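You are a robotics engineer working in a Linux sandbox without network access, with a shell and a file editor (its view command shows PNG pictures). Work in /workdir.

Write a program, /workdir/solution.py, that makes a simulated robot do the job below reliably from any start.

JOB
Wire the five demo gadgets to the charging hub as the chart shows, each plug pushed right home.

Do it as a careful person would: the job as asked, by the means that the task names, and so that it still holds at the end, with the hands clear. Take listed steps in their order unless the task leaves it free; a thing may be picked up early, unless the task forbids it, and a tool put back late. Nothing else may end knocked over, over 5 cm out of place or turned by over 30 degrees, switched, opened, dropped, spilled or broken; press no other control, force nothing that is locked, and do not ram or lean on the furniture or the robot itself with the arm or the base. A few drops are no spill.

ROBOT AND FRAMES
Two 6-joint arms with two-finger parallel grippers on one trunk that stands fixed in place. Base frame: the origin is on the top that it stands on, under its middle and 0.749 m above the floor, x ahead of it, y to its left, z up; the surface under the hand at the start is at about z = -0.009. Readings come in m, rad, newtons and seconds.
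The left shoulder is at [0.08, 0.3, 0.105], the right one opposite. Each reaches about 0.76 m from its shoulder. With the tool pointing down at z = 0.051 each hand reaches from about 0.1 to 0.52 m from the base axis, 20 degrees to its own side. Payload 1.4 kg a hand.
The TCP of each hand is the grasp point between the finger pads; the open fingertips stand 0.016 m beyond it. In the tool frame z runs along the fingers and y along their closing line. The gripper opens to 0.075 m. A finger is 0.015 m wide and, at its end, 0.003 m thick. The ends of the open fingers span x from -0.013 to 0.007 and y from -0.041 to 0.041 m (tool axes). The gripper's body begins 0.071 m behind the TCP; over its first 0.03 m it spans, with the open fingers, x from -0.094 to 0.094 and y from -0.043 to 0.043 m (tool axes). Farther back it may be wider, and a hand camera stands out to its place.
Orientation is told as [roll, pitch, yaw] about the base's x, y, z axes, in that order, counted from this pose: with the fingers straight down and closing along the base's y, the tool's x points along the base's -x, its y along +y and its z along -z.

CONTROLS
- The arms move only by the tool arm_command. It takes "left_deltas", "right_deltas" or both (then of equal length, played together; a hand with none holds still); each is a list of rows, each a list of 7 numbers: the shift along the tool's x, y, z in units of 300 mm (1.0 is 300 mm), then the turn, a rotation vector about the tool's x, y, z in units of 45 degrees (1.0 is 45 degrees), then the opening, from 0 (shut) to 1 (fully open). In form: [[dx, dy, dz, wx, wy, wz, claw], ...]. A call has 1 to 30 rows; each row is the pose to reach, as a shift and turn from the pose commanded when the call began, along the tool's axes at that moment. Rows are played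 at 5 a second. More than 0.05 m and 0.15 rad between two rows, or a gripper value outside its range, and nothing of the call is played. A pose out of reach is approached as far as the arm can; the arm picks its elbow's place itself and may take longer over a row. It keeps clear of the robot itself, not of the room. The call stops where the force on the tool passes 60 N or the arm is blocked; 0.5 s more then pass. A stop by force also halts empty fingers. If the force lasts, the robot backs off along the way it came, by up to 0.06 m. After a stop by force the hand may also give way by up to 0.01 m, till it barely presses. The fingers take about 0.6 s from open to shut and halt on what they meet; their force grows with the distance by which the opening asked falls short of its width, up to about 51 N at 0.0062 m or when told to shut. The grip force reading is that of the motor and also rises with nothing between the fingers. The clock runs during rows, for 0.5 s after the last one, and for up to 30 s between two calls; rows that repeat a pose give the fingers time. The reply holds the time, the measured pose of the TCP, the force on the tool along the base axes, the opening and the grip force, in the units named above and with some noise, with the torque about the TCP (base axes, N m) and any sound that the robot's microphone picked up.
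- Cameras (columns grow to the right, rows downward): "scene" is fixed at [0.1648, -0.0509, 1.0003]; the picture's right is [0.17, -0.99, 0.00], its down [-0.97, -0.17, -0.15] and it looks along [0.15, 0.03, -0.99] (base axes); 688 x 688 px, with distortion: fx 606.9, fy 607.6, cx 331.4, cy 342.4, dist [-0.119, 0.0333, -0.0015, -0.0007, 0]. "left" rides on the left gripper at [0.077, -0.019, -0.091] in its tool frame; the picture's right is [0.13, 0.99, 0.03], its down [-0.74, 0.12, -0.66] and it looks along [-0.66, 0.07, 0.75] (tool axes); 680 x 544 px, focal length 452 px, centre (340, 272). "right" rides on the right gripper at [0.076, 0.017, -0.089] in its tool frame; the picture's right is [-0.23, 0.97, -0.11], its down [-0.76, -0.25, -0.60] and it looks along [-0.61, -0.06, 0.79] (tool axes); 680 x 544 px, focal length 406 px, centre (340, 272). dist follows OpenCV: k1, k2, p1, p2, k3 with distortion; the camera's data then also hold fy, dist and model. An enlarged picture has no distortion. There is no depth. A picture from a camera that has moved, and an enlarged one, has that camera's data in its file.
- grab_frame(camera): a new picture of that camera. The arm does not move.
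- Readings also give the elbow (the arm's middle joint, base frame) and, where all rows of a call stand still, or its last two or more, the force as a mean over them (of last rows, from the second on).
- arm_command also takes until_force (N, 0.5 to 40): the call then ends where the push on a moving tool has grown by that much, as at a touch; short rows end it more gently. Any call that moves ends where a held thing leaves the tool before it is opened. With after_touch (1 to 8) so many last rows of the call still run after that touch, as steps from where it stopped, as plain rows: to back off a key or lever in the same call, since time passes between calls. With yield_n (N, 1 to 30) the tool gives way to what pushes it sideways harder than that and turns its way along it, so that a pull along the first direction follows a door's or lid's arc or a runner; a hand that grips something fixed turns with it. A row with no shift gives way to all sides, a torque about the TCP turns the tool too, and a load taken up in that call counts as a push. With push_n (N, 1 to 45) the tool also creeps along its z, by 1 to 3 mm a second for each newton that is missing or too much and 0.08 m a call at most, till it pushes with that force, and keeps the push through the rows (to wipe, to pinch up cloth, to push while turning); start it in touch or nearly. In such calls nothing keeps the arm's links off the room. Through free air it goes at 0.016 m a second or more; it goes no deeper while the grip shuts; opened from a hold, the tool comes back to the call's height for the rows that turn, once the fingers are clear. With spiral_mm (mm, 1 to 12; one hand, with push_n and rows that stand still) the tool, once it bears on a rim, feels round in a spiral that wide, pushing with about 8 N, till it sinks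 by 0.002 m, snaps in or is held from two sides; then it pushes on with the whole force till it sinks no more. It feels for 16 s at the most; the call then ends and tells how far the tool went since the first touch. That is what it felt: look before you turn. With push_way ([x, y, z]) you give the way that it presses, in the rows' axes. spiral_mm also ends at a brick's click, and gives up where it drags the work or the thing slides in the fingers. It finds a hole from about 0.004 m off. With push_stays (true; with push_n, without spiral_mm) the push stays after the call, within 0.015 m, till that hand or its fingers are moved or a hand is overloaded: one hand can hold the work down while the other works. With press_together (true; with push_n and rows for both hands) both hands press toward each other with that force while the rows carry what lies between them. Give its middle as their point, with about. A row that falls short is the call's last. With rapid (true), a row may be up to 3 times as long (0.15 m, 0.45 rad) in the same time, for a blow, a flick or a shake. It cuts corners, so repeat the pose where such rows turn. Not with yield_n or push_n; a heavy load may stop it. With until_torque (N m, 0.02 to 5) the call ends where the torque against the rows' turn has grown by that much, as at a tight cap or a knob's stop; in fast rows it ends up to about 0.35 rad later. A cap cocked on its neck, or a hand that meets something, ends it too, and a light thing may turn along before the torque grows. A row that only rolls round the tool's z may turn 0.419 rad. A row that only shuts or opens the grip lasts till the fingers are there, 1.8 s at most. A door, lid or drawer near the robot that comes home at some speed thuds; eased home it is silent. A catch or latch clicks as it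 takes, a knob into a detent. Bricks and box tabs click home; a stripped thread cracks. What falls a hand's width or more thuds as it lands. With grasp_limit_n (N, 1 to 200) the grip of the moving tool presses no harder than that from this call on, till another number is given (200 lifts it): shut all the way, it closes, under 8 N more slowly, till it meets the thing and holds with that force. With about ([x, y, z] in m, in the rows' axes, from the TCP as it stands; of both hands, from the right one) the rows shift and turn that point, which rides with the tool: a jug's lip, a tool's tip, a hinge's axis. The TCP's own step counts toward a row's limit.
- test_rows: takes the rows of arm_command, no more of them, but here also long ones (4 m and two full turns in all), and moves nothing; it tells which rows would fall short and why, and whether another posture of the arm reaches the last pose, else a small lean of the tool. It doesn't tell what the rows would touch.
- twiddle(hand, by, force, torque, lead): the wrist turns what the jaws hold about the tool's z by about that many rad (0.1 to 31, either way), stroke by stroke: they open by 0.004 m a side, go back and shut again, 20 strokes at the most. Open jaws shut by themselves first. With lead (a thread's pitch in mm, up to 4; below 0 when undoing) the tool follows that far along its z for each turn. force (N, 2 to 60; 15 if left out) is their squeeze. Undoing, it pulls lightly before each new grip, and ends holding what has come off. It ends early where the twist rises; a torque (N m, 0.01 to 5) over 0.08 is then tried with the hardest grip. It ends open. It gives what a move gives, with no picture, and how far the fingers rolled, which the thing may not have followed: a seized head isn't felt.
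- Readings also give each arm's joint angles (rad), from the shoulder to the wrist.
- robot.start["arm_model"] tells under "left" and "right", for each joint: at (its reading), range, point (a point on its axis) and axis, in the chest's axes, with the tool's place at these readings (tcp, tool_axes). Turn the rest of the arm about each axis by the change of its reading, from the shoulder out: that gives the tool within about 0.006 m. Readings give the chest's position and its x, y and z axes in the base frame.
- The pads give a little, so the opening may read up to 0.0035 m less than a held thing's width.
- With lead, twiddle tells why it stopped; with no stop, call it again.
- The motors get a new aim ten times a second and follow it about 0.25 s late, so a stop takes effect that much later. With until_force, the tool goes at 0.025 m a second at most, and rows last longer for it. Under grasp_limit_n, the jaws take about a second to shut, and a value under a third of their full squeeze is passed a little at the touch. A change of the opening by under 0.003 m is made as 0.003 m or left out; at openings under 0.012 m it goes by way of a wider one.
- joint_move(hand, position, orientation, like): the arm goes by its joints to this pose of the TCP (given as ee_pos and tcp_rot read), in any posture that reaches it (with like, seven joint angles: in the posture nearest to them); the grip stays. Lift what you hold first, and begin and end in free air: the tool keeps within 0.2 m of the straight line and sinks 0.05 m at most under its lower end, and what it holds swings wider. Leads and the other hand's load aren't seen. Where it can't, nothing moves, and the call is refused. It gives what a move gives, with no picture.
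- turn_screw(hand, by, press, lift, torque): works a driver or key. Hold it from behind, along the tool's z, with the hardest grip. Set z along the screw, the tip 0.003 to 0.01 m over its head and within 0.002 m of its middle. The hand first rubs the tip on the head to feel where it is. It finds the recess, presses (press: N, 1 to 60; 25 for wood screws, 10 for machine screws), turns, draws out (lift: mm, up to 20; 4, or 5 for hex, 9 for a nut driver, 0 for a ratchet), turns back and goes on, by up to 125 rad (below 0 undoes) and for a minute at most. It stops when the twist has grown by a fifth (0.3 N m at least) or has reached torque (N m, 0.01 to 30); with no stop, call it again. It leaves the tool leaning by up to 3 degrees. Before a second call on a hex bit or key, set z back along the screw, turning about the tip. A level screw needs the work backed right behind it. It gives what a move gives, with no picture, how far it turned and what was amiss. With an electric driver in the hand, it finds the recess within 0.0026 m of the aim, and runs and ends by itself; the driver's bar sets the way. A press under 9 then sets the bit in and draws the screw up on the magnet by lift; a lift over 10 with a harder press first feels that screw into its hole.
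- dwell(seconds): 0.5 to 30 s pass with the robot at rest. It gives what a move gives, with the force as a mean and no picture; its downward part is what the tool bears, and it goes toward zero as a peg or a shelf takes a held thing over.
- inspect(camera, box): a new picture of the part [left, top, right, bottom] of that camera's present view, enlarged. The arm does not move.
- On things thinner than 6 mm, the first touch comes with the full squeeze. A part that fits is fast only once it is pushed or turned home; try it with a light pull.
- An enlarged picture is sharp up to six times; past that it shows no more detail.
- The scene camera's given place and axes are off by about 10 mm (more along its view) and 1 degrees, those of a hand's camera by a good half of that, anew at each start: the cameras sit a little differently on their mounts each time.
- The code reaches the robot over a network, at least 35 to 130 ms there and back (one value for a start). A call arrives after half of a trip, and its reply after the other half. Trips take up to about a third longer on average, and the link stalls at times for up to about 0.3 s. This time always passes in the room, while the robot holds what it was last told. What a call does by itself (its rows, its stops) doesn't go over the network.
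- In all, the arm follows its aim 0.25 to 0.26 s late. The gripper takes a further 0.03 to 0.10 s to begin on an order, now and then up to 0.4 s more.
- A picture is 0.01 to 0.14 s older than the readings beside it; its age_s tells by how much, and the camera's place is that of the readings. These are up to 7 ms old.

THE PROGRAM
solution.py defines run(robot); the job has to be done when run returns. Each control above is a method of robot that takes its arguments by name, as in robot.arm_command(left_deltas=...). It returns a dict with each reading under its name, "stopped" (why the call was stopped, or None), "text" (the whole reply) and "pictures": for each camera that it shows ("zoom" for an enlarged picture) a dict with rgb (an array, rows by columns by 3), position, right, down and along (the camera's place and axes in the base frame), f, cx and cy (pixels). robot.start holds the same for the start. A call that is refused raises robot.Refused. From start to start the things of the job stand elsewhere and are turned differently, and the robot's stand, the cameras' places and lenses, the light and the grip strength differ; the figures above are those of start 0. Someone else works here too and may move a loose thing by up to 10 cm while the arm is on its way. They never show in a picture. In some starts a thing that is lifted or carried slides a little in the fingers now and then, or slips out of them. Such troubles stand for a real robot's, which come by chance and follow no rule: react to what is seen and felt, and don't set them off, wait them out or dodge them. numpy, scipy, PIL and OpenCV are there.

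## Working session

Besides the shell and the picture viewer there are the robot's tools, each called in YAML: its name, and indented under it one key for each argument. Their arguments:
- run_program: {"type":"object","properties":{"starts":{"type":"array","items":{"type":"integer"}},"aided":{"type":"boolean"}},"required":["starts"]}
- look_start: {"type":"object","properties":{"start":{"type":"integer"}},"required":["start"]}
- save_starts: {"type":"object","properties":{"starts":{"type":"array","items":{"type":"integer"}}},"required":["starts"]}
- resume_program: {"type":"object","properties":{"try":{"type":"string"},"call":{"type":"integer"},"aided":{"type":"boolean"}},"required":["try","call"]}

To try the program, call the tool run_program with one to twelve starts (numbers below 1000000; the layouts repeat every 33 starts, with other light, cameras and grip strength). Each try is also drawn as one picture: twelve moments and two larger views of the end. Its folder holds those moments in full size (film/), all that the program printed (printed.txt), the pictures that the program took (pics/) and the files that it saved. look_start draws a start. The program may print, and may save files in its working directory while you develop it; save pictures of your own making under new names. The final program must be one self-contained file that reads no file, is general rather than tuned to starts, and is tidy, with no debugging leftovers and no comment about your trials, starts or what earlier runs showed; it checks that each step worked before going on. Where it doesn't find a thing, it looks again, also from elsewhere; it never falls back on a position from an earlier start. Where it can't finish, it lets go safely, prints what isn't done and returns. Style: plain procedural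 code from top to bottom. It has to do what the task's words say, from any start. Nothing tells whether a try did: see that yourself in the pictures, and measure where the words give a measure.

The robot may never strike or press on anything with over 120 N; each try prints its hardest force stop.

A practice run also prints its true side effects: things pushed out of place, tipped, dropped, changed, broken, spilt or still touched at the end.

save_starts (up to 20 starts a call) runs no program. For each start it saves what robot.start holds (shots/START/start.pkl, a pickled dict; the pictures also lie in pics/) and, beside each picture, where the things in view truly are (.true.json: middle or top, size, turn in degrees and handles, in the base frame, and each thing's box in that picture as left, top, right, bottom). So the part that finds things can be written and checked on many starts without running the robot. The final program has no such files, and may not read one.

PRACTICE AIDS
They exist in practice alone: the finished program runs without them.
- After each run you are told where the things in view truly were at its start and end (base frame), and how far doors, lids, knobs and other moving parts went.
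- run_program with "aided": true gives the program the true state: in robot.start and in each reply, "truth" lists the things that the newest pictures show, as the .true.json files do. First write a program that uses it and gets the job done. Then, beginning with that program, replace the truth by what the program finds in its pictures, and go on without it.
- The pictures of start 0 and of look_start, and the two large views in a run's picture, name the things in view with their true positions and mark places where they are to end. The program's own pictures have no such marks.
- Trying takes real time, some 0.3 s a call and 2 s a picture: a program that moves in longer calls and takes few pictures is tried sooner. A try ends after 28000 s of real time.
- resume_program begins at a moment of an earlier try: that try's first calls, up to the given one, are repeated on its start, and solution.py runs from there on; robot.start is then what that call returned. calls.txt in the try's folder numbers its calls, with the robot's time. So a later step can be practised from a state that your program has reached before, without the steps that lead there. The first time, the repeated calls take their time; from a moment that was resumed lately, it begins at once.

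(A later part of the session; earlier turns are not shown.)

```bash
cd /workdir && cat src/j_plan.py src/b_arm.py
```

```text
# ---------------------------------------------------------------- keeping track of the plugs

def plug_size(world, kind):
    return PLUG_SIZE[kind] * world["scale"][kind]


def note_scale(world, kind, scale, spread):
    """Weigh a new measure of a kind of plug's scale against what is known of it."""
    world["scale weight"][kind] += spread ** -2
    world["scale"][kind] += (scale - world["scale"][kind]) * spread ** -2 / world["scale weight"][kind]


def socket_place(world, job):
    return world["rig"]["origin"] + world["rig"]["axes"] @ job["socket"]


def in_rig(world, points):
    return (points - world["rig"]["origin"]) @ world["rig"]["axes"]


def other_end(world, job):
    return next(other for other in world["jobs"] if other["lead"] == job["lead"] and other is not job)


def note_failure(job, way):
    job["misses"].append((job["plug"]["centre"], way))


def failures(job, centre, way=None):
    """How often the job's plug, lying here, has failed in this way or in any."""
    return sum(way in (tried, None) and np.linalg.norm(place - centre) < 0.025 for place, tried in job["misses"])


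def lying(world, centre, heading):
    return np.r_[centre[:2], world["table"] + 0.004], turn(UP * heading)


def heading_of(way):
    return np.arctan2(way[1], way[0])


def doubt(world, job, plug):
    """How ill this plug, or None for a hidden one, suits the job."""
    if plug is None:
        return 2.6
    if job["done"]:
        return np.linalg.norm((plug["centre"] - socket_place(world, job))[:2]) / 0.012 - 1
    misfit = abs(plug["width"] - plug_size(world, job["kind"])[1]) / 0.005
    strayed = np.linalg.norm(plug["centre"] - job["plug"]["centre"]) / 0.15 if job["plug"] else 0
    return min(misfit, 0.7) + min(strayed, 0.4) + 2.5 * (1.75 - plug["score"]) + 0.9 * failures(job, plug["centre"], "not there")


def pair_doubt(world, ends, pair):
    """The doubt of a lead's two plugs, less for each whose cord is seen to run to the other."""
    joined = sum(np.linalg.norm(a["cord"][-1] - b["centre"]) < 0.02 for a, b in (pair, pair[::-1]) if a and b)
    return doubt(world, ends[0], pair[0]) + doubt(world, ends[1], pair[1]) - 0.4 * joined


def note_plugs(world, layers, eye):
    """Add the plugs in these table maps to those seen of each lead, and give each job its own.

    A plug that can't be seen is taken to lie where its cord goes out of sight.
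    """
    for lead, (plugs, own) in enumerate(zip(world["plugs"], layers)):
        plugs += find_plugs(own, np.clip(layers.sum(0) - own, 0, 1), eye)[:4]
        ends = [job for job in world["jobs"] if job["lead"] == lead]
        pairs = [(a, b) for a in plugs + [None] for b in plugs + [None]
                 if not a or not b or np.linalg.norm(a["centre"] - b["centre"]) > 0.014]
        pair = min(pairs, key=lambda pair: pair_doubt(world, ends, pair))
        for job, plug, other in zip(ends, pair, pair[::-1]):
            if not plug and other and len(other["cord"]) > 15:
                cord = other["cord"][::-1]
                plug = {"centre": cord[0], "heading": heading_of(cord[0] - cord[3]), "width": 0, "cord": cord[4:], "score": 0}
            job["plug"] = plug


def seated_share(world, job, tiles):
    """How much of a plug's body shows, from above, at the job's socket."""
    area = patch(socket_place(world, job), world["rig"]["heading"], np.arange(-80, 41), np.arange(-60, 61))
    mask = colour_masks(mosaic(tiles, area), [world["hues"][job["lead"]]])[0]
    return cv2.blur(mask, (8, 22))[60:74, 52:69].max()


def look_from_above(world):
    """Find the leads and their plugs as they lie now, and check those that are plugged in."""
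    for arm in world["arms"]:
        park(world, arm)
    rig, shift = world["rig"], world["shift"] * [1, 1, 0]
    area = TABLE_MAP[::10, 30:-30:10]
    area = area[in_rig(world, area)[..., 0] < 0.1]
    tiles = take_tiles(world["robot"], "scene", world["view"], area - shift, 0.8 * MM)
    tiles = [moved(tile, (shift, np.eye(3))) for tile in tiles]
    popped = any("pop" in arm["heard"] for arm in world["arms"])
    for job in world["jobs"]:
        if job["done"] and seated_share(world, job, tiles) < 0.8: print("SEAT", job["name"], seated_share(world, job, tiles), popped)  # DEV
        job["done"] = job["done"] and seated_share(world, job, tiles) > (0.6 if popped else 0.3)
    for arm in world["arms"]:
        arm["heard"] = ""
    world["layers"], world["plugs"] = lead_layers(tiles, rig, world["hues"]), [[] for _ in world["hues"]]
    note_plugs(world, world["layers"], tiles[0]["position"])
    dump("table", dict({k: v for k, v in world.items() if k not in ("robot", "arms", "view", "layers")}, tiles=tiles, truth=dict(world["robot"].truth)))  # DEV


def look_with_hands(world):
    """Search the table with the hands' cameras, for plugs that can't be seen from above."""
    for arm in world["arms"]:
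        for x, y, heading in ((0.3, 0.33, 0), (0.3, 0.1, 50), (0.14, 0.08, 80), (0.25, -0.02, 70)):
            pose = np.array([x, y * arm["side"], 0.15]), attitude(-heading * DEG * arm["side"], 5 * DEG)
            if joint_margin(arm, *pose) > 0.05 and clearance(world, arm, [pose], FULL_OPENING)[0] > 0.02:
                travel(world, arm, pose, FULL_OPENING)
                picture = look(arm)
                note_plugs(world, lead_layers([picture], world["rig"], world["hues"]), picture["position"])
        park(world, arm)


# ---------------------------------------------------------------- choosing the next step

def clutter(world, job, pose, behind, ahead, aside):
    """Share of the table round a place that other leads cover; the distances are in mm."""
    area = patch(pose[0], heading_of(pose[1][:, 0]), np.arange(-behind, ahead + 1, 2), np.arange(-aside, aside + 1, 2))
    return sum(read_map(layer, area).mean() for lead, layer in enumerate(world["layers"]) if lead != job["lead"])


def lies_under(world, job, lead):
    """Whether that lead lies across the job's cord."""
    cord = job["plug"]["cord"]
    points = np.linspace(cord[:-1], cord[1:], 5, endpoint=False).reshape(-1, 3)
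    across = np.tile(np.cross(UP, np.diff(cord, axis=0)), (5, 1)) * 0.3
    own = np.max([read_map(world["layers"][job["lead"]], points + side * across) for side in (-1, 0, 1)], 0)
    return np.sum((own < 0.5) & (read_map(world["layers"][lead], points) > 0.5)) > 1


def its_turn(world, job):
    """A lead's hub end goes in before its gadget end."""
    other = other_end(world, job)
    return job["kind"] == "large" or other["done"] or other["turns"] >= MOST_TURNS


def hemmed_in(world, job):
    """Whether the plug lies so near the hub or the gadgets that leads plugged in there would bury it."""
    if not job["plug"] or job["turns"] > 3:
        return False
    u, v, _ = in_rig(world, job["plug"]["centre"])
    return u > -0.055 and abs(v) < 0.28


def awkwardness(world, job):
    """Low for a plug that can be taken now without linking two leads, burying one or hanging a cord over a free port."""
    plug, other = job["plug"], other_end(world, job)
    if plug is None:
        return 20 + job["turns"]
    if not its_turn(world, job):
        return -3.2
    cost = 8 * clutter(world, job, lying(world, plug["centre"], plug["heading"]), 24, 16, 10)
    cost += -1.5 if job["turns"] in (1, 2) else 0.4 * job["turns"]
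    low, high = sorted([job["socket"][1], other["socket"][1]])
    for port in world["jobs"]:
        gadget = other_end(world, port)
        if port["kind"] == "large" and port["lead"] != job["lead"]:
            if not gadget["done"] and lies_under(world, job, port["lead"]):
                span = port["socket"][1], gadget["socket"][1]
                cost += 0.7 + max(min(span) - high, low - max(span), 0) / 0.04
            if job["kind"] != "large" and not port["done"]:
                cost += np.interp(port["socket"][1], [low - 0.07, low, high, high + 0.01], [0, 3, 3, 0])
    u, v, _ = in_rig(world, plug["cord"]).T
    cost += np.interp(np.min(np.maximum(np.abs(v) - 0.12, 0) - u), [-0.01, 0.01, 0.2], [-1.5, 0, 2])
    loose = [in_rig(world, end["plug"]["centre"]) for end in (job, other) if end["plug"] and not end["done"]]
    return cost - 1.5 * any(u > -0.1 and abs(v) < 0.13 for u, v, _ in loose) - 3 * hemmed_in(world, job)


def grip_pose(kind, tilt, reverse=False):
    """The hand's pose on a plug, in the plug's frame."""
    R = attitude(np.pi * reverse, tilt)
    return np.array([HEEL_BEHIND[kind] * (2 * reverse - 1), 0, -PLUG_SIZE[kind][2] / 2]) - R @ FINGER_HEEL, R


def hover_pose(pose):
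    """From here the hand's camera sees what the hand is about to take."""
    return pose[0] + 0.045 * UP, pose[1] @ turn([0, 10 * DEG, 0])


def strain(world, arm, pose):
    """How near a grasp comes to the joints' limits and to obstacles; infinite if it can't be made."""
    poses = [pose, hover_pose(pose), raised(pose), raised(hover_pose(pose))]
    margin = min(joint_margin(arm, *each) for each in poses)
    if margin < 0.1:
        return np.inf
    room = np.min(clearance(world, arm, poses, 0.022) - [0.002, 0.008, 0.015, 0.015])
    return np.inf if room < 0 else 3 * max(0.35 - margin, 0) + 80 * max(0.012 - room, 0)


def plugging_grips(world, job):
    """The arms and grips that can bring the job's plug to its socket, each with a cost."""
    rig, grips = world["rig"], []
    for arm in world["arms"]:
        for rank, tilt in enumerate(PLUGGING_TILTS[job["kind"]]):
            grip = grip_pose(job["kind"], tilt * DEG)
            poses = [chain((socket_place(world, job) + rig["axes"] @ offset, rig["axes"]), grip)
                     for offset in ([0.02, 0, 0.02], [-0.06, -0.03 * arm["side"], 0.02])]
            margin = min(joint_margin(arm, *pose) for pose in poses + [raised(poses[1])])
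            grips.append((margin, 0.3 * (rank > 0) + 3 * max(0.45 - margin, 0), arm, grip))
    least = min(0.2, max(grip[0] for grip in grips))
    return [grip[1:] for grip in grips if grip[0] >= least]


def cord_reaches(world, job, point, used):
    """Whether the cord, less this much of it, reaches from its other end to the point."""
    other = other_end(world, job)
    anchor = socket_place(world, other) - 0.05 * world["rig"]["axes"][:, 0]
    return not other["done"] or np.linalg.norm(point - anchor) < CORD_REACH - used


def cord_pull(world, job, centre):
    """The heading to which its stiff cord turns a plug that is laid here, and a cost for slack or twist in the cord."""
    rig, plug, other = world["rig"], job["plug"], other_end(world, job)
    if not other["done"]:
        way = centre - plug["cord"][:21][-1]
        return heading_of(way), 8 * max(0.11 - np.linalg.norm(way), 0)
    tail = socket_place(world, other) - 0.035 * rig["axes"][:, 0]
    (u, v, _), side = (centre - tail) @ rig["axes"], (plug["centre"] - tail) @ rig["axes"][:, 1]
    corner = (CORD_ROUND_CORNER ** 2 - u * u - v * v) / (2 * (CORD_ROUND_CORNER + u))
    twist = 20 * min(abs(side), 0.06) * (side * v < 0)
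    return rig["heading"] + np.arctan2(v, u + corner), 6 * max(0.16 - np.hypot(u, v), 0) + twist


def laying_places(world, job):
    """Poses in which the plug could be laid down for a better grip, each with a cost, the cheapest first."""
    rig, plug, places = world["rig"], job["plug"], []
    for centre in patch(rig["origin"], rig["heading"], np.arange(-75, -230, -25), np.arange(-275, 276, 25)).reshape(-1, 3):
        natural, cost = cord_pull(world, job, centre)
        cost += 3 * np.linalg.norm(centre - plug["centre"]) + 0.4 * failures(job, centre)
        for heading in rig["heading"] + np.arange(-120, 121, 20) * DEG:
            pose, bend = lying(world, centre, heading), abs(wrap(heading - natural))
            if centre[0] > 0.13 and bend < 1.4 and cord_reaches(world, job, pose[0] - 0.035 * pose[1][:, 0], 0.025):
                crowded = 15 * clutter(world, job, pose, 30, 26, 20) + 3 * clutter(world, job, pose, 130, -30, 16)
                places.append((cost + crowded + 1.2 * max(bend - 0.25, 0), pose))
    places.sort(key=lambda place: place[0])
    grips = plugging_grips(world, job)
    limit = 0.8 + min(cost for cost, _, _ in grips)

    def handy(p, R):
        return any(all(cost + strain(world, arm, chain((p, R @ turn(UP * off)), grip)) < limit for off in (-0.3, 0.3))
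                   for cost, arm, grip in grips)

    if not its_turn(world, job):
        return [(cost, pose) for cost, pose in places if in_rig(world, pose[0])[0] < -0.09]
    chosen = list(itertools.islice((place for place in places if handy(*place[1])), 120))
    return chosen + [(3 + cost, pose) for cost, pose in places[::3] if np.linalg.norm(pose[0] - plug["centre"]) > 0.06]


def tugging_places(world, job, spot, length):
    """Poses to which the cord, held so far from the plug, could be drawn to free it; with costs, the cheapest first."""
    centre, places = job["plug"]["centre"], []
    for angle, distance in itertools.product(np.arange(-80, 81, 20) * DEG, (0.04, 0.07, 0.11, 0.16)):
        heading = heading_of(centre - spot[0]) + angle
        landing, end = (lying(world, centre - far * turn(UP * heading)[:, 0], heading) for far in (distance, distance + length))
        u, v, _ = in_rig(world, landing[0])
        astray = max(u + 0.08, 0) + max(0.15 - landing[0][0], 0) + max(abs(v) - 0.22, 0)
        if end[0][0] > 0.08 and abs(in_rig(world, end[0])[1]) < 0.3 and cord_reaches(world, job, end[0], length - 0.03):
            cost = 0.3 * abs(angle) + 2 * distance + 20 * astray + 12 * clutter(world, job, landing, 40, 20, 16)
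            places.append((cost, (end[0], spot[1])))
    return sorted(places, key=lambda place: place[0])


def laying_pose(world, arm, places, grip):
    """The first of the places that the hand reaches with this grip: its cost and the hand's pose."""
    poses = ((cost, chain(place, grip)) for cost, place in places)
    return next((choice for choice in poses if strain(world, arm, choice[1]) < 0.7), (np.inf, None))


def ways_to_take(world, job):
    """Each way to take the job's plug: its cost, the action, the arm, the grip, where it grips and how far down the cord."""
    plug, cord = job["plug"], job["plug"]["cord"]
    pose = lying(world, plug["centre"], plug["heading"])
    crowded = 25 * clutter(world, job, pose, 24, 16, 9) if plug["score"] else np.inf
    rolled = failures(job, plug["centre"], "rolled") or plug["width"] < 0.8 * plug_size(world, job["kind"])[1]
    if its_turn(world, job):
        for cost, arm, grip in plugging_grips(world, job):
            yield cost + crowded + 2.5 * rolled, "plug in", arm, grip, pose, 0
    holds = [(1 + crowded, "shift", pose, 0)]
    for k in range(3, min(len(cord) - 2, 55), 3):
        spot = lying(world, cord[k], heading_of(cord[k - 2] - cord[k + 2]))
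        if read_map(world["layers"][job["lead"]], cord[k - 1:k + 2]).mean() > 0.4:
            holds.append((2 + 0.03 * k + 15 * clutter(world, job, spot, 10, 10, 9), "tug", spot, 0.02 + 0.005 * k))
    for tilt, reverse, roll in itertools.product((0, 20, 38), (False, True), (0, 12, -12, 21, -21)):
        grip, rolling = grip_pose(job["kind"], tilt * DEG, reverse), turn([roll * DEG, 0, 0])
        unusual = 0.1 * reverse + 0.006 * tilt + 0.03 * abs(roll) + 2 * rolled * (tilt > 20)
        for arm, (cost, action, (p, R), length) in itertools.product(world["arms"], holds):
            yield cost + unusual, action, arm, grip, (p, R @ rolling), length


def plan_step(world, job):
    """The best way to take the plug: straight to its socket, or to a better place by its body or its cord."""
    best, places = {"cost": np.inf}, {}
    for cost, action, arm, grip, spot, length in sorted(ways_to_take(world, job), key=lambda way: way[0]):
        if cost >= best["cost"]:
            break
        step, poses = {"action": action, "arm": arm, "grip": grip, "spot": spot}, [chain(spot, grip)]
        cost += strain(world, arm, poses[0]) + 0.8 * failures(job, job["plug"]["centre"], action + arm["name"])
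        if action != "plug in" and cost < best["cost"]:
            if length not in places:
                places[length] = tugging_places(world, job, spot, length) if length else laying_places(world, job)
            extra, step["lay"] = laying_pose(world, arm, places[length], grip)
            cost, poses, step["places"] = cost + 0.6 * extra, poses + [step["lay"]], places[length]
        if cost < best["cost"] and all(any(can_follow(arm, way) for way in routes(world, arm, (p - 0.008 * UP, R)))
                                       for p, R in poses):
            best = dict(step, cost=cost)
    return best if best["cost"] < np.inf else None
# ---------------------------------------------------------------- arms

def make_arm(robot, name):
    """Link lengths, joint zeros and present state of one arm."""
    model = robot.start["arm_model"][name]
    chest = np.array(robot.start["chest position"])
    point, axis = np.array(model["point"]) + chest, np.array(model["axis"])
    tcp, axes = np.array(model["tcp"]) + chest, np.array(model["tool_axes"]).T
    wrist = point[6] + axis[6] * ((point[5] - point[6]) @ axis[6])
    arm = {
        "robot": robot, "name": name, "side": np.sign(point[0, 1]), "base": point[0] * [1, 1, 0],
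        "shoulder": (np.linalg.norm((point[1] - point[0])[:2]), point[1, 2]),
        "links": np.linalg.norm(np.diff([point[1], point[3], point[4], wrist], axis=0), axis=1),
        "wrist": axes.T @ (wrist - tcp), "range": np.array(model["range"]), "zero": np.zeros(7),
        "sign": np.sign([axis[0, 2], -1, 0, -1, -1, axis[5, 0], axis[6, 2]]),
        "opening": FULL_OPENING, "heard": "", "lean": np.eye(3), "leans": [], "camera shift": np.zeros(3),
        "overreach": 0.0,
    }
    arm["zero"] = np.array(model["at"]) - joint_angles(arm, tcp, axes)
    note_readings(arm, robot.start)
    arm["aim"] = arm["p"], arm["R"]
    arm["camera"] = moved(robot.start["pictures"][name], inverse(arm["aim"]))
    return arm


def note_readings(arm, reply):
    name = arm["name"]
    arm["p"] = np.array(reply[name + "_ee_pos"])
    arm["R"] = Rotation.from_euler("xyz", reply[name + "_tcp_rot"]).as_matrix() @ FINGERS_DOWN
    arm["gap"] = reply[name + "_gripper_width"]
    arm["force"] = np.array(reply[name + "_contact_force"])
    arm["t"] = reply["t"]
    arm["heard"] += " ".join(line for line in reply["text"].splitlines() if line.startswith("heard"))


def joint_angles(arm, p, R):
    """Joint angles for a tool pose, or None beyond the arm's length."""
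    w = p + R @ arm["wrist"] - arm["base"]
    yaw = np.arctan2(w[1], w[0])
    c, s = np.cos(yaw), np.sin(yaw)
    L = np.array([[c, s, 0], [-s, c, 0], [0, 0, 1]]) @ R
    side, dip = np.arcsin(np.clip(L[1, 2], -1, 1)), np.arctan2(L[2, 2], L[0, 2])
    upper, fore, link = arm["links"]
    r = np.hypot(w[0], w[1]) - link * np.cos(dip) - arm["shoulder"][0]
    z = w[2] - link * np.sin(dip) - arm["shoulder"][1]
    cosine = (r * r + z * z - upper * upper - fore * fore) / (2 * upper * fore)
    if abs(cosine) > 1:
        return None
    bend = -np.arccos(cosine)
    lift = np.arctan2(z, r) - np.arctan2(fore * np.sin(bend), upper + fore * cosine)
    ahead = np.array([-np.sin(dip), 0, np.cos(dip)])
    roll = np.arctan2(-ahead @ L[:, 1], -ahead @ L[:, 0])
    return arm["zero"] + arm["sign"] * np.array([yaw, lift, 0, bend, dip - lift - bend, side, roll])


def tool_pose(arm, q):
    yaw, lift, _, bend, nod, side, roll = (q - arm["zero"]) * arm["sign"]
    slopes = np.cumsum([lift, bend, nod])
    dip = slopes[2]
    wrist = [arm["shoulder"][0] + arm["links"] @ np.cos(slopes), 0, arm["shoulder"][1] + arm["links"] @ np.sin(slopes)]
    z = np.array([np.cos(side) * np.cos(dip), np.sin(side), np.cos(side) * np.sin(dip)])
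    x = turn(-z * roll) @ [np.sin(dip), 0, -np.cos(dip)]
    R = turn(UP * yaw) @ np.column_stack([x, np.cross(z, x), z])
    return turn(UP * yaw) @ wrist + arm["base"] - R @ arm["wrist"], R


def joint_margin(arm, p, R):
    """Angle left to the nearest joint limit; negative out of reach."""
    q = joint_angles(arm, p, R)
    if q is None:
        return -1.0
    spare = np.minimum(q - arm["range"][:, 0], arm["range"][:, 1] - q)
    return min(spare[arm["sign"] != 0].min(), q[3] - arm["zero"][3] - 0.3)


def as_rows(arm, poses):
    """The arguments that send the arm through these poses."""
    p0, R0 = arm["aim"]
    rows = [np.r_[R0.T @ (p - p0) / 0.3, turn_vector(R0.T @ R) / (45 * DEG), arm["opening"] / FULL_OPENING].tolist()
            for p, R in poses]
    return {arm["name"] + "_deltas": rows}


def can_follow(arm, poses):
    some = poses[::-(len(poses) // 30 + 1)][::-1]
    return arm["name"] + " hand would fall short" not in arm["robot"].test_rows(**as_rows(arm, some))["text"]


def play(arm, poses, opening=None):
    """Move through the poses. False if the robot stopped short."""
    if opening is not None:
        arm["opening"] = opening
    for first in range(0, len(poses), 30):
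        part = poses[first:first + 30]
        try:
            reply = arm["robot"].arm_command(**as_rows(arm, part))
        except arm["robot"].Refused:
            print("STOPPED refused")  # DEV
            return False
        note_readings(arm, reply)
        if reply["stopped"] or "out of reach" in reply["text"]:
            print("STOPPED", [l[l.find("("):][:70] for l in reply["text"].splitlines() if "stopped" in l or "out of reach" in l], mm(arm["p"], 0))  # DEV
            arm["aim"] = arm["p"], arm["R"]
            return False
        arm["aim"] = part[-1]
    return True


def line(start, end, step):
    """Poses along a straight line, at most one step apart."""
    (p0, R0), (p1, R1) = start, end
    w = turn_vector(R1 @ R0.T)
    count = int(max(np.linalg.norm(p1 - p0) / step, np.linalg.norm(w) / 0.13)) + 1
    return [(p0 + (p1 - p0) * k / count, turn(w * k / count) @ R0) for k in range(1, count + 1)]


def move(arm, p, R=None, step=0.03, opening=None):
    return play(arm, line(arm["aim"], (p, arm["aim"][1] if R is None else R), step), opening)


def swing(arm, start, end, step):
    """Poses of a long move: the wrist turns joint by joint, the tool keeps as straight as the joints allow."""
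    q0, q1 = joint_angles(arm, *start), joint_angles(arm, *end)
    if q0 is None or q1 is None:
        return line(start, end, step)
    parts = np.linspace(0, 1, 241)[1:]
    arc = [tool_pose(arm, q0 + (q1 - q0) * t) for t in parts]
    least = min(joint_margin(arm, *start), joint_margin(arm, *end), 0.06) - 0.02
    for straight in (1.0, 0.7, 0.4, 0.0):
        path = [(p + straight * (start[0] + (end[0] - start[0]) * t - p), R) for t, (p, R) in zip(parts, arc)]
        if all(joint_margin(arm, *pose) > least for pose in path[::12]):
            break
    poses = [start]
    for pose, (p, R) in zip(path, path[1:]):
        if np.linalg.norm(p - poses[-1][0]) > step or np.linalg.norm(R - poses[-1][1]) > 0.195:
            poses.append(pose)
    return poses[1:] + [end]
```

```bash
cd /workdir && cat src/f_hand.py src/c_cam.py; cat dev/tail.py; cat build.sh; cat lg.sh
```

```text
def body_points(size):
    """Corners of a plug's body: a bevelled box with rounded long edges, about its middle."""
    length, width, height, radius = size[:4]
    angles = np.concatenate([np.linspace(k * 90, k * 90 + 90, 5) for k in range(4)]) * DEG
    corners = np.repeat([[1, 1], [-1, 1], [-1, -1], [1, -1]], 5, axis=0) * (np.array([width, height]) / 2 - radius)
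    ways = np.column_stack([np.cos(angles), np.sin(angles)])
    rings = ((0, 0.4 * radius), (0.4 * radius, 0), (length - 0.15 * radius, 0), (length, 0.15 * radius))
    return np.vstack([np.column_stack([np.full(20, x - length / 2), corners + (radius - cut) * ways]) for x, cut in rings])


def outline(picture, body, p, R):
    """Evenly spaced points of the body's outline (plug frame) and the outward direction at each (picture)."""
    pixels = project(picture, p + body @ R.T)
    order = cv2.convexHull(pixels.astype(np.float32), returnPoints=False)[:, 0]
    order = np.r_[order, order[0]]
    edges = np.diff(pixels[order], axis=0)
    run = np.r_[0, np.cumsum(np.linalg.norm(edges, axis=1))]
    where = np.interp((np.arange(100) + 0.5) / 100 * run[-1], run, np.arange(len(run)))
    k, share = where.astype(int), (where % 1)[:, None]
    return body[order[k]] * (1 - share) + body[order[k + 1]] * share, unit(edges[k][:, ::-1] * [1, -1])


def colour_edges(image, mask, pixels, normals, reach):
    """How far along each normal the colour ends, and whether it clearly does."""
    steps = np.arange(-reach - 4, reach + 5)
    cover = sample(mask, pixels[:, None] + normals[:, None] * steps[:, None])
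    k = np.cumsum(cover - 0.5, axis=1)[:, 4:-5].argmax(1) + 4
    near = np.take_along_axis(cover, k[:, None] + np.arange(-3, 5), axis=1)
    clear = (near[:, :3].mean(1) > 0.55) & (near[:, -3:].mean(1) < 0.45)
    shift = steps[k] + 0.5
    colours = sample(image, pixels[:, None] + normals[:, None] * (shift[:, None] + np.arange(-5, 4))[..., None])
    inner, outer = colours[:, :2].mean(1, keepdims=True), colours[:, -2:].mean(1, keepdims=True)
    shares = ((colours - outer) * (inner - outer)).sum(2) / (((inner - outer) ** 2).sum(2) + 1)
    shift += np.clip(shares, 0, 1).sum(1) - 5.5
    found = pixels + normals * shift[:, None]
    return shift, clear & ((found > 5) & (found < np.array(mask.shape[::-1]) - 6)).all(1)


def fit_outline(picture, mask, reaches, size, start, prior, spread, hidden=None):
    """Pose of a plug from its outline, and the share of the outline that agrees.

    The prior pose holds within the spread: three lengths and three angles along the prior's own axes.
    Where the hidden mask is set, only the plug's rear end can be seen.
    """
    image, body = picture["rgb"].astype(np.float32), body_points(size)
    per_mm = picture["f"] * MM / ((start[0] - picture["position"]) @ picture["along"])
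    x = np.r_[prior[1].T @ (start[0] - prior[0]), turn_vector(prior[1].T @ start[1])] / spread

    def pose(x):
        return prior[0] + prior[1] @ (x * spread)[:3], prior[1] @ turn((x * spread)[3:])

    def gaps(x):
        p, R = pose(x)
        return ((project(picture, p + points @ R.T) - targets) * normals).sum(1) / per_mm

    def misfit(x, slack):
        errors = gaps(x)[clear] / slack
        return np.r_[errors / np.sqrt(1 + errors ** 2 / 2), x]

    for reach in reaches:
        p, R = pose(x)
        points, normals = outline(picture, body, p, R)
        pixels = project(picture, p + points @ R.T)
        shift, clear = colour_edges(image, mask, pixels, normals, int(reach * per_mm) + 1)
        if hidden is not None:
            clear &= (sample(hidden, pixels[None])[0] == 0) | (points[:, 0] < 1.5 * MM - size[0] / 2)
        targets = pixels + normals * shift[:, None]
        x = x + optimize.least_squares(lambda change: misfit(x + change, 0.3 * reach), np.zeros(6), max_nfev=15).x
    picture["dbg"] = pixels, targets, clear, gaps(x)  # DEV
    return (*pose(x), np.mean(clear & (np.abs(gaps(x)) < 0.25)))


def fit_plug(picture, hue, *details):
    """The best of the fits from far and from near, with and without the plug's glow on the things beside it."""
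    mask, faintest = (colour_masks(picture["rgb"], [hue], palest)[0] for palest in (0.13, 0.07))
    chroma = np.ptp(cv2.GaussianBlur(picture["rgb"], (0, 0), 1), axis=2).astype(np.float32)
    chroma /= np.percentile(np.r_[chroma[mask > 0.9], 1], 75) + 1
    gloss = np.ones((int(0.02 * picture["f"]) * 2 + 1, 1))
    body = np.minimum(cv2.morphologyEx(mask * np.clip(8 * chroma - 1.5, 0, 1), cv2.MORPH_CLOSE, gloss), faintest)
    fits = [fit_outline(picture, each, FIT_REACHES[first:], *details) for each in (body, mask) for first in (0, 3)]
    k = np.argmax([fit[2] for fit in fits]); fit_outline(picture, (body, mask)[k // 2], FIT_REACHES[3 * (k % 2):], *details)  # DEV
    return max(fits, key=lambda fit: fit[2])


def thickest_spot(picture, mask, crossing, expected, radius):
    """Where a plug-sized patch of the colour lies near the expected place, at that place's distance."""
    distance = np.linalg.norm(expected - picture["position"])
    per_m = picture["f"] / distance
    joined = cv2.morphologyEx(mask, cv2.MORPH_CLOSE, np.ones((int(0.0035 * per_m) * 2 + 1,) * 2))
    solid = (mask > 0.5) | ((joined > 0.5) & (cv2.dilate(crossing, np.ones((7, 7))) > 0.5))
    depth = cv2.distanceTransform(np.pad(solid, 1).astype(np.uint8), cv2.DIST_L2, 5)[1:-1, 1:-1]
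    count, _, stats, middles = cv2.connectedComponentsWithStats((depth > 0.004 * per_m).astype(np.uint8))
    apart = np.linalg.norm(middles[1:] - project(picture, expected), axis=1) / per_m
    apart[stats[1:, cv2.CC_STAT_AREA] > (0.025 * per_m) ** 2] = np.inf
    if count < 2 or apart.min() > radius:
        return None
    return picture["position"] + distance * rays(picture, middles[1 + apart.argmin()])


def fingertip_offset(pictures, gap):
    """Shift of the camera (tool axes) that puts the fingertips where they really are.

    The pictures show the same open fingers against different parts of the table.
    """
    step = 0.15 * MM
    plane = grid(FINGERTIP, UP, np.arange(-0.035, 0.045, step), np.eye(3)[1], np.arange(-0.06, 0.06, step))
    dark = np.ones(plane.shape[:2], np.uint8)
    for picture in pictures:
        value = cv2.GaussianBlur(picture["rgb"].max(2), (0, 0), 1)
        limit = np.percentile(value, [4, 65]) @ [0.55, 0.45]
        dark &= sample((value < limit).astype(np.uint8), project(picture, picture["p"] + plane @ picture["R"].T))
    dark = cv2.morphologyEx(dark, cv2.MORPH_OPEN, np.ones((7, 7)))
    beyond = cv2.dilate(np.roll(dark, -1, 0), np.ones((15, 51)), anchor=(25, 0))
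    tips = []
    for column, row in cv2.connectedComponentsWithStats(dark & ~beyond)[3][1:].astype(int):
        end, finger = (dark[max(row - rows, 0):row + 1, max(column - 40, 0):column + 41] for rows in (9, 70))
        if end.any(0).sum() * step < 0.005 and finger.shape == (71, 81) and finger.any(1).all():
            tips.append(plane[row, column - 40] + [0, step * np.nonzero(end)[1].mean(), 0])
    pairs = [(a, b) for a, b in itertools.combinations(tips, 2) if abs(a[2] - b[2]) < 0.003 and abs(a[1] - b[1]) > 0.7 * gap]
    if len(pairs) != 1:
        return None
    tips = pairs[0]
    scale = (gap + FINGERTIP_THICKNESS) / np.linalg.norm(tips[0] - tips[1])
    eye = (pictures[0]["position"] - pictures[0]["p"]) @ pictures[0]["R"]
    offset = FINGERTIP - (eye + scale * (np.mean(tips, 0) - eye))
    print("tips", mm(tips), round(scale, 4), mm(offset))  # DEV
    return offset if np.linalg.norm(offset) < 0.03 else None


# ---------------------------------------------------------------- pictures

def project(picture, points):
    """Pixel places of base-frame points."""
    v = np.asarray(points, float) - picture["position"]
    depth = np.maximum(v @ picture["along"], 1e-3)
    x, y = v @ picture["right"] / depth, v @ picture["down"] / depth
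    if "dist" in picture:
        k1, k2, p1, p2, k3 = picture["dist"]
        r = x * x + y * y
        s = 1 + r * (k1 + r * (k2 + r * k3))
        x, y = x * s + 2 * p1 * x * y + p2 * (r + 2 * x * x), y * s + p1 * (r + 2 * y * y) + 2 * p2 * x * y
    return np.stack([picture["cx"] + picture["f"] * x, picture["cy"] + picture.get("fy", picture["f"]) * y], -1)


def rays(picture, pixels):
    """Directions through the pixels of a picture without distortion."""
    xy = (np.asarray(pixels, float) - [picture["cx"], picture["cy"]]) / picture["f"]
    return unit(picture["along"] + xy[..., :1] * picture["right"] + xy[..., 1:] * picture["down"])


def sample(image, pixels):
    pixels = pixels.astype(np.float32)
    return cv2.remap(image, pixels[..., 0], pixels[..., 1], cv2.INTER_LINEAR)


def grid(origin, row_axis, rows, column_axis, columns):
    """Points of a plane, laid out as the pixels of a picture."""
    return origin + rows[:, None, None] * row_axis + columns[None, :, None] * column_axis


def camera_axes(picture):
    return np.column_stack([picture["right"], picture["down"], picture["along"]])


def moved(picture, pose):
    """The picture with its camera carried along by a pose."""
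    position, axes = chain(pose, (picture["position"], camera_axes(picture)))
    return dict(picture, position=position, right=axes[:, 0], down=axes[:, 1], along=axes[:, 2])


def enlarge(robot, camera, view, centre, zoom):
    size = np.array(view["rgb"].shape[1::-1])
    corner = np.clip(centre - size / zoom / 2, 0, size - size / zoom)
    box = np.round(np.r_[corner, corner + size / zoom]).astype(int)
    return robot.inspect(camera=camera, box=box.tolist())["pictures"]["zoom"]


def look(arm, target=None, zoom=1):
    """A picture from the hand, with the hand's pose (p, R) and its camera's place both corrected."""
    robot, name, mount = arm["robot"], arm["name"], arm["camera"]
    correction = arm["lean"] @ arm["camera shift"], arm["lean"]
    if target is None:
        picture = robot.grab_frame(camera=name)["pictures"][name]
    else:
        view = moved(mount, chain((arm["p"], arm["R"]), correction))
        picture = enlarge(robot, name, view, project(view, target), zoom)
    tool = chain((picture["position"], camera_axes(picture)), inverse((mount["position"], camera_axes(mount))))
    picture = moved(moved(picture, inverse(tool)), chain(tool, correction))
    return dict(picture, p=tool[0], R=tool[1] @ arm["lean"], gap=arm["gap"])


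def take_tiles(robot, camera, view, points, pixel_size):
    """Enlarged pictures that together cover the points at about that size of pixel."""
    size = np.array(view["rgb"].shape[1::-1])
    points = points.reshape(-1, 3)
    zoom = np.clip(np.median((points - view["position"]) @ view["along"]) / view["f"] / pixel_size, 1.05, 6)
    left = project(view, points)
    left = left[((left > 0) & (left < size)).all(1)]
    span, tiles = 0.94 * size / zoom, []
    while len(left):
        top = left[:, 1].min()
        centre = np.array([left[left[:, 1] < top + span[1], 0].min(), top]) + span / 2
        tiles.append(enlarge(robot, camera, view, centre, zoom))
        left = left[(np.abs(left - centre) > span / 2 + 0.01).any(1)]
    return tiles


def mosaic(tiles, points):
    """Colours at a grid of points, from tiles brought to one exposure; 0 where none shows them."""
    image = np.zeros(points.shape, np.float32)
    covered = np.zeros(points.shape[:2], bool)
    for tile in tiles:
        pixels = project(tile, points)
        inside = ((pixels > 1) & (pixels < np.array(tile["rgb"].shape[1::-1]) - 2)).all(-1)
        part = sample(tile["rgb"].astype(np.float32), pixels)
        if (inside & covered).sum() > 200:
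            part *= image[inside & covered].mean(0) / part[inside & covered].mean(0)
        image[inside & ~covered] = part[inside & ~covered]
        covered |= inside
    return image




import builtins, pickle, traceback
_N = [0, 0.0]
def print(*a): builtins.print('[%d %.0f]' % tuple(_N), ' '.join(map(str, a)).replace(',', '').replace('.0 ', ' ').replace('.0]', ']'), file=open('out.txt', 'a'))
def mm(v, d=1): return np.round(np.asarray(v) * 1000, d).tolist()
def dg(v, d=1): return np.round(np.degrees(v), d).tolist()
def dump(name, x): pickle.dump(x, open('%04d_%s.pkl' % (_N[0], name), 'wb'))
class _Spy:
    def __init__(s, r): s._r = r; s.start = r.start; s.truth = {}
    def __getstate__(s): return {}
    def __getattr__(s, n):
        if n.startswith('_'): raise AttributeError(n)
        f = getattr(s._r, n)
        if n == 'Refused' or not callable(f): return f
        def g(**k):
            x = f(**k); _N[0] += 1; _N[1] = x.get('t', _N[1])
            for t in x.get('truth') or []: s.truth[t['name']] = t
            for l in x['text'].splitlines():
                if l.startswith('heard'): print(l)
            return x
        return g
_run = run
def run(robot):
    np.set_printoptions(precision=4, suppress=True, linewidth=200)
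    try: _run(_Spy(robot))
    except SystemExit: print("LIMIT")
    except Exception: print(traceback.format_exc()); builtins.print(traceback.format_exc()[-200:])

COL=['yellow','red','green','blue','purple']
def tru(world, job):
    t = world['robot'].truth.get('%s %s plug' % (COL[job['lead']], job['kind']))
    return t and (mm(t['centre'], 0), round((t['yaw'] + 270) % 360 - 180), t['tilt'])
def spy(world, arm, job, tag):
    if not SPY or tag != 'stuck': return ''
    dump(tag, look(arm, place_of(arm, FINGER_HEEL) - 0.005 * UP, 2.2))
    return tru(world, job)
def report(world, job, step, pending):
    if _N[1] > LIMIT: raise SystemExit
    plug = job['plug']; print('ORDER', *['%s%s %.1f' % (COL[j['lead']][0], j['kind'][0], awkwardness(world, j)) for j in pending])
    print('JOB', COL[job['lead']], job['kind'], 'turn', job['turns'], plug and (mm(plug['centre'][:2], 0), dg(plug['heading'], 0), mm(plug['width']), round(float(plug['score']), 2)), 'truth', tru(world, job),
          step and (step['action'], step['arm']['name'], round(float(step['cost']), 2), dg(turn_vector(step['grip'][1] @ FINGERS_DOWN), 0), step.get('lay') and (mm(step['lay'][0][:2], 0), dg(np.arctan2(-step['lay'][1][0, 1], step['lay'][1][1, 1]), 0))))
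SPY=1; LIMIT=1400; GADGETS_FIRST=0
#!/bin/bash
# usage: build.sh [experiment]  -> dev build
python3 - "$@" <<'P'
import glob,sys
fs=sorted(glob.glob('/workdir/src/*.py'))+['/workdir/dev/'+x+'.py' for x in sys.argv[1:]]+['/workdir/dev/tail.py']
s='\n\n\n'.join(open(f).read().strip('\n') for f in fs)+'\n'
compile(s,'solution.py','exec'); open('/workdir/solution.py','w').write(s)
P
#!/bin/bash
# lg.sh RUN_startN [exclude-regex]
sed -n '/JOB/,$p' runs/$1/out.txt | grep -v -E "^\[[0-9 ]+\] +(${2:-XXXX})" | sed -E 's/^\[([0-9]+) [0-9]+\] +/\1 /; s/RESULT.* (True|False)/=> \1/' | cut -c1-${3:-220}
```

```bash
cd /workdir && cat src/e_rig.py; cat dev/v.py dev/brief.py dev/ins.py
```

```text
# ---------------------------------------------------------------- hub and gadgets, seen from a hand

def gripper_mask(picture, margin):
    """Where the hand's own fingers and body fill its camera's picture."""
    mask = np.zeros(picture["rgb"].shape[:2], np.uint8)
    parts = [[(x, y, z) for x in (-95, 7) for y in (-50, 50) for z in (-66, -120)]]
    for side in (-1, 1):
        sections = [[(x, side * (picture["gap"] / MM / 2 + y), z) for x in (front, 6.5) for y in (0, thick)]
                    for z, front, thick in ((16, -7, 3), (-10, -32, 8), (-54, -94, 26), (-68, -94, 26))]
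        parts += [a + b for a, b in zip(sections, sections[1:])]
    for part in parts:
        pixels = project(picture, picture["p"] + MM * np.array(part) @ picture["R"].T)
        cv2.fillConvexPoly(mask, cv2.convexHull(np.clip(pixels, -2e4, 2e4).astype(np.int32)), 1)
    return cv2.dilate(mask, np.ones((3, 3)), iterations=int(margin * picture["f"] / 0.13))


def cord_mask(picture):
    """Where cords and plugs, or other broad and vivid things, are in a close picture."""
    image = cv2.GaussianBlur(picture["rgb"], (0, 0), 1.5)
    vivid = (hue_and_saturation(image)[1] > 0.35).astype(np.uint8)
    count, labels, stats, _ = cv2.connectedComponentsWithStats(vivid)
    long = stats[:, [cv2.CC_STAT_WIDTH, cv2.CC_STAT_HEIGHT]].max(1) > 0.1 * picture["f"]
    return cv2.dilate(vivid * long[labels], np.ones((7, 7)))


def lean_of_hand(picture, rig):
    """Turn vector from the hand's attitude as read to its true one, from the rig's level and upright edges."""
    ends = cv2.createLineSegmentDetector().detect(cv2.cvtColor(picture["rgb"], cv2.COLOR_RGB2GRAY))[0]
    ends = np.zeros((0, 2, 2)) if ends is None else ends.reshape(-1, 2, 2)
    length = np.linalg.norm(ends[:, 0] - ends[:, 1], axis=1)
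    column, row = np.clip(ends.mean(1).astype(int), 0, np.array(picture["rgb"].shape[1::-1]) - 1).T
    use = (length > 14) & (gripper_mask(picture, 0.003)[row, column] == 0)
    ends, length = ends[use], length[use]
    a, b = rays(picture, ends[:, 0]), rays(picture, ends[:, 1])
    normal, middle = unit(np.cross(a, b)), unit(a + b)
    eye, way = (picture["position"] - rig["origin"]) @ rig["axes"], middle @ rig["axes"]
    hit = eye + way * (0.06 - eye[0]) / np.maximum(way[:, :1], 0.01)
    allowed = np.column_stack([(hit[:, 2] < 0.045) & (np.abs(hit[:, 1]) < 0.27)] * 2 + [hit[:, 2] > 0.0])
    spread = np.hypot(0.15 * DEG, 1.6 / length ** 1.5)[:, None]
    foreshortening = np.sqrt(np.maximum(1 - way ** 2, 0.1))

    def misfit(w, slack):
        angles = np.abs(normal @ turn(w).T @ rig["axes"]) / foreshortening
        errors = np.where(allowed, angles / np.hypot(spread, slack), 99).min(1)
        return np.r_[np.sqrt(length / 30) * errors / np.sqrt(1 + errors ** 2 / 3), w / (3 * DEG)]

    w = np.zeros(3)
    for slack in np.array([3, 1.5, 0.7, 0.3, 0]) * DEG:
        w = optimize.least_squares(misfit, w, args=(slack,), x_scale=DEG).x
    rig["dbg"] = ends, misfit(w, 0)[:-3] / np.sqrt(length / 30)  # DEV
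    return w


def socket_edge(kind):
    """Points round a socket's opening in eight stretches, and the outward direction at each, as (left, up)."""
    half = SOCKET_SIZE[kind] / 2
    if kind == "round":
        angles = (np.arange(40).reshape(8, 5) - 2) * 9 * DEG
        normals = np.dstack([np.cos(angles), np.sin(angles)])
        return half * normals, normals
    points = [[(x, side) for x in third] for side in (1, -1) for third in np.linspace(-0.85, 0.85, 15).reshape(3, 5)]
    points += [[(side, y) for y in np.linspace(-0.6, 0.6, 5)] for side in (1, -1)]
    return half * np.array(points), np.trunc(points)


def socket_scores(image, step, kind, scales, unseen=False):
    """How well a socket's light rim fits at each pixel of a squared-up face, and at which scale."""
    light = np.log(cv2.GaussianBlur(image.mean(2), (0, 0), 1) + 10)
    slope = np.dstack(np.gradient(light)[::-1])
    steepness = np.linalg.norm(slope, axis=2) + 1e-6
    points, normals = socket_edge(kind)
    rises = [np.tanh(steepness / 0.04) * np.maximum(slope @ n.astype(np.float32) / steepness, 0) ** 3 for n in normals[:, 2]]
    rises = np.where(unseen, np.float32(0.5), rises)
    scores = []
    for scale in scales:
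        shifts = -np.round(points * scale / step).astype(int)
        stretches = np.sort([np.mean([np.roll(rise, shift, (1, 0)) for shift in stretch], 0)
                             for rise, stretch in zip(rises, shifts)], axis=0)
        scores.append(0.6 * stretches.mean(0) + 0.4 * stretches[:2].mean(0))
    return np.max(scores, 0), scales[np.argmax(scores, 0)]


def find_socket(picture, rig, kind, scale, expected, reach, hidden=None):
    """Place of a socket near the expected one, and how well it fits.

    Its distance is taken from its size or, where a mask tells what the fingers hide of it, left as expected.
    """
    across, step = rig["axes"][:, 1], 0.15 * MM
    span = np.arange(-reach - 0.009, reach + 0.009, step)
    face = grid(expected, UP, span, across, span)
    image, pixels, whole = picture["rgb"].astype(np.float32), project(picture, face), hidden is None
    hidden = cord_mask(picture) if whole else hidden | cord_mask(picture)
    sizes = scale * (np.arange(0.85, 1.17, 0.03) if whole else np.ones(1))
    scores, scales = socket_scores(sample(image, pixels), step, kind, sizes, sample(hidden, pixels) > 0)
    scores[np.linalg.norm(face - expected, axis=2) > reach] = 0
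    best = np.unravel_index(scores.argmax(), scores.shape)
    centre, seen_scale = face[best], scales[best]
    points, normals = socket_edge(kind)
    offsets = np.arange(-0.5, 0.51, 0.02) * MM
    grey = cv2.GaussianBlur(image.mean(2), (0, 0), 0.7)
    design = np.column_stack([normals[:, 2], (points * normals).sum(2)[:, 2] / points.max() * whole])
    for _ in range(2):
        flat = (points * seen_scale).reshape(40, 1, 2) + normals.reshape(40, 1, 2) * offsets[:, None]
        pixels = project(picture, centre + flat @ [across, UP])
        profiles = sample(grey, pixels).reshape(8, 5, -1).mean(1)
        found = offsets[ndimage.gaussian_filter1d(profiles, 3, order=1).argmax(1)]
        weights = (sample(hidden, pixels).reshape(8, -1).mean(1) < 0.3) / 0.05
        x = optimize.least_squares(lambda x: np.r_[(design @ x - found / MM) * weights, x], np.zeros(3), loss="soft_l1").x * MM
        centre, seen_scale = centre + x[:2] @ [across, UP], seen_scale + x[2] / points.max()
    picture["dbg"] = centre + (points * seen_scale)[weights > 0].reshape(-1, 2) @ [across, UP], found - design @ x, seen_scale  # DEV
    return picture["position"] + (centre - picture["position"]) * scale / seen_scale, scores[best]


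def on_face(rig, eye, seen, point):
    """Where the line of sight meets the face through the point."""
    inward = rig["axes"][:, 0]
    return eye + (seen - eye) * ((point - eye) @ inward) / ((seen - eye) @ inward)


def find_ports(picture, rig):
    """Place of the hub's middle port, from the row of five, and how well the row fits."""
    step = 0.25 * MM
    face = grid(rig["origin"] + UP * PORT_HEIGHT, UP, np.arange(-0.05, 0.05, step), rig["axes"][:, 1], np.arange(-0.18, 0.18, step))
    image = sample(picture["rgb"].astype(np.float32), project(picture, face))
    unseen = ndimage.minimum_filter(image.max(2), (20, 50)) == 0
    best = (None, 0)
    for nearness in np.arange(0.8, 1.25, 0.04):
        scores, _ = socket_scores(image, step, "large", np.array([nearness * rig["pitch"] / PORT_PITCH]))
        scores = cv2.GaussianBlur(cv2.dilate(scores, np.ones((5, 5))), (0, 0), 1)
        scores[unseen] = 0.45
        for pitch in range(int((nearness - 0.02) * rig["pitch"] / step), int((nearness + 0.02) * rig["pitch"] / step) + 1):
            row = np.mean([np.roll(scores, k * pitch, 1) for k in range(-2, 3)], 0)
            if row.max() > best[1]:
                seen = face[np.unravel_index(row.argmax(), row.shape)]
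                best = picture["position"] + (seen - picture["position"]) * rig["pitch"] / (pitch * step), row.max()
    return best


"""v.py RUN n1 n2 ... : redo and draw the dumps with these call numbers"""
exec(open('/workdir/dev/env.py').read())
def redo(f):
    tag=f.split('_')[-1][:-4]; d=ld(f); lab=f.split('/')[-1][:-4].lstrip('0')
    if tag in('held','refit'):
        pic,hue,size,start=d
        sp=np.r_[0.005,0.002,0.004,np.array([3,8,3])*DEG] if tag=='held' else np.r_[0.006,0.006,0.006,np.array([4,3,4])*DEG]
        a=fit_plug(pic,hue,size,start,start,sp,gripper_mask(pic,0.001))[2]; lab+=' %.2f'%a
    elif tag=='first':
        pic,rig,kind,sc,e=d; lab+=' %.2f'%find_socket(pic,rig,kind,sc,e,0.017)[1]
    elif tag=='table':
        return bgr(mosaic(d['tiles'],TABLE_MAP)[:544,140:820])
    else: pic=d if isinstance(d,dict) else d[0]
    return drawfit(pic,lab)
if __name__=='__main__':
    ims=[]
    for a in sys.argv[1:]:
        if 'start' in a: run=a; continue
        if a[0]=='c': cols=int(a[1:]); continue
        for f in sorted(glob.glob('/workdir/runs/%s/%04d_*.pkl'%(run,int(a)))): ims.append(cv2.resize(redo(f),(680,544)))
    cols=globals().get('cols',min(len(ims),3)); w=min(680,1500//cols)
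    ims=[cv2.resize(i,(w,w*4//5),interpolation=cv2.INTER_AREA) for i in ims]; ims+=[ims[0]*0]*(-len(ims)%cols)
    cv2.imwrite('/tmp/v.png',np.vstack([np.hstack(ims[i:i+cols]) for i in range(0,len(ims),cols)]))
"""brief.py RUN.. : one token per step"""
import re,sys,subprocess
for run in sys.argv[1:]:
    out=subprocess.run(['python3','/workdir/dev/sum.py',run],capture_output=True,text=True).stdout.splitlines()[1:]
    s=''; last=None
    for l in out:
        w=l.split(); name=w[1][0]+w[2][0].upper()
        ev=[x for x in w[5:-1] if not re.match(r'h-?\d|\||HOME|spot0.[67]|refit0.[56]',x)]
        ev=[re.sub(r'MISSED\d+','m',x) for x in ev]; n=sum(x=='|' for x in w)
        s+=(f' | {w[0]} {name}' if name!=last else '')+f' {w[3][0]}{w[4][0]}'+('('+','.join(ev)+')' if ev else '')+('+' if w[-1]=='T' else ''); last=name
    print(run[4:],s)
"""ins.py RUNPREFIX.. : where seated plugs ended relative to the sighted socket"""
import re,sys,glob,numpy as np,collections
R=collections.defaultdict(list)
for pre in sys.argv[1:]:
  for f in sorted(glob.glob(f'/workdir/runs/{pre}*/out.txt')):
    for l in open(f):
        w=l.split()[2:]; n=[float(x) for x in re.findall(r'-?\d+\.?\d*',' '.join(w))]
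        if not w: continue
        if w[0]=='JOB': key=(w[1] if w[2]!='large' else 'any',w[2],'left' if "'left'" in l else 'right'); rnd=-1
        elif w[0]=='held' and 'poor' not in l: held=n
        elif w[0]=='close': close=n; rnd+=1; k=0
        elif w[0]=='poke': poke=n[-3:]
        elif w[0]=='push':
            h=((0,),(0,0.9,-0.9),(0,1.7,-1.7))[rnd][k]; k+=1
            R[key].append((w[1],rnd,h,poke[1],poke[2]+h,n[5],n[6],n[7]+h,close[1],close[2],held[0],-held[4],held[5],f.split('/')[-2]))
for key in sorted(R):
    H=np.array([r[1:-1] for r in R[key] if r[0]=='home']); first=[r[0]=='home' for r in R[key] if r[1]==0]
    if len(H): print(*key,'first %d/%d'%(sum(first),len(first)),'seat y,z',H[:,5:7].mean(0).round(1),'sd',H[:,5:7].std(0).round(1),'close',H[:,7:9].mean(0).round(1))
for key in (('purple','small','right'),('red','small','left')):
    print(key); last=None
    for r in R[key]:
        if r[1]==0: print('\n',r[-1][1:3]+'/'+r[-1][9:],'heel %.0f tilt %.0f yaw %.1f:'%r[10:13],end='')
        print(' %s%.1f,%.1f'%(r[0][0].upper() if r[0]!='missed' else '',r[3],r[4])+('>%.1f,%.1f'%r[6:8] if r[0]!='missed' else ''),end='')
    print()
```

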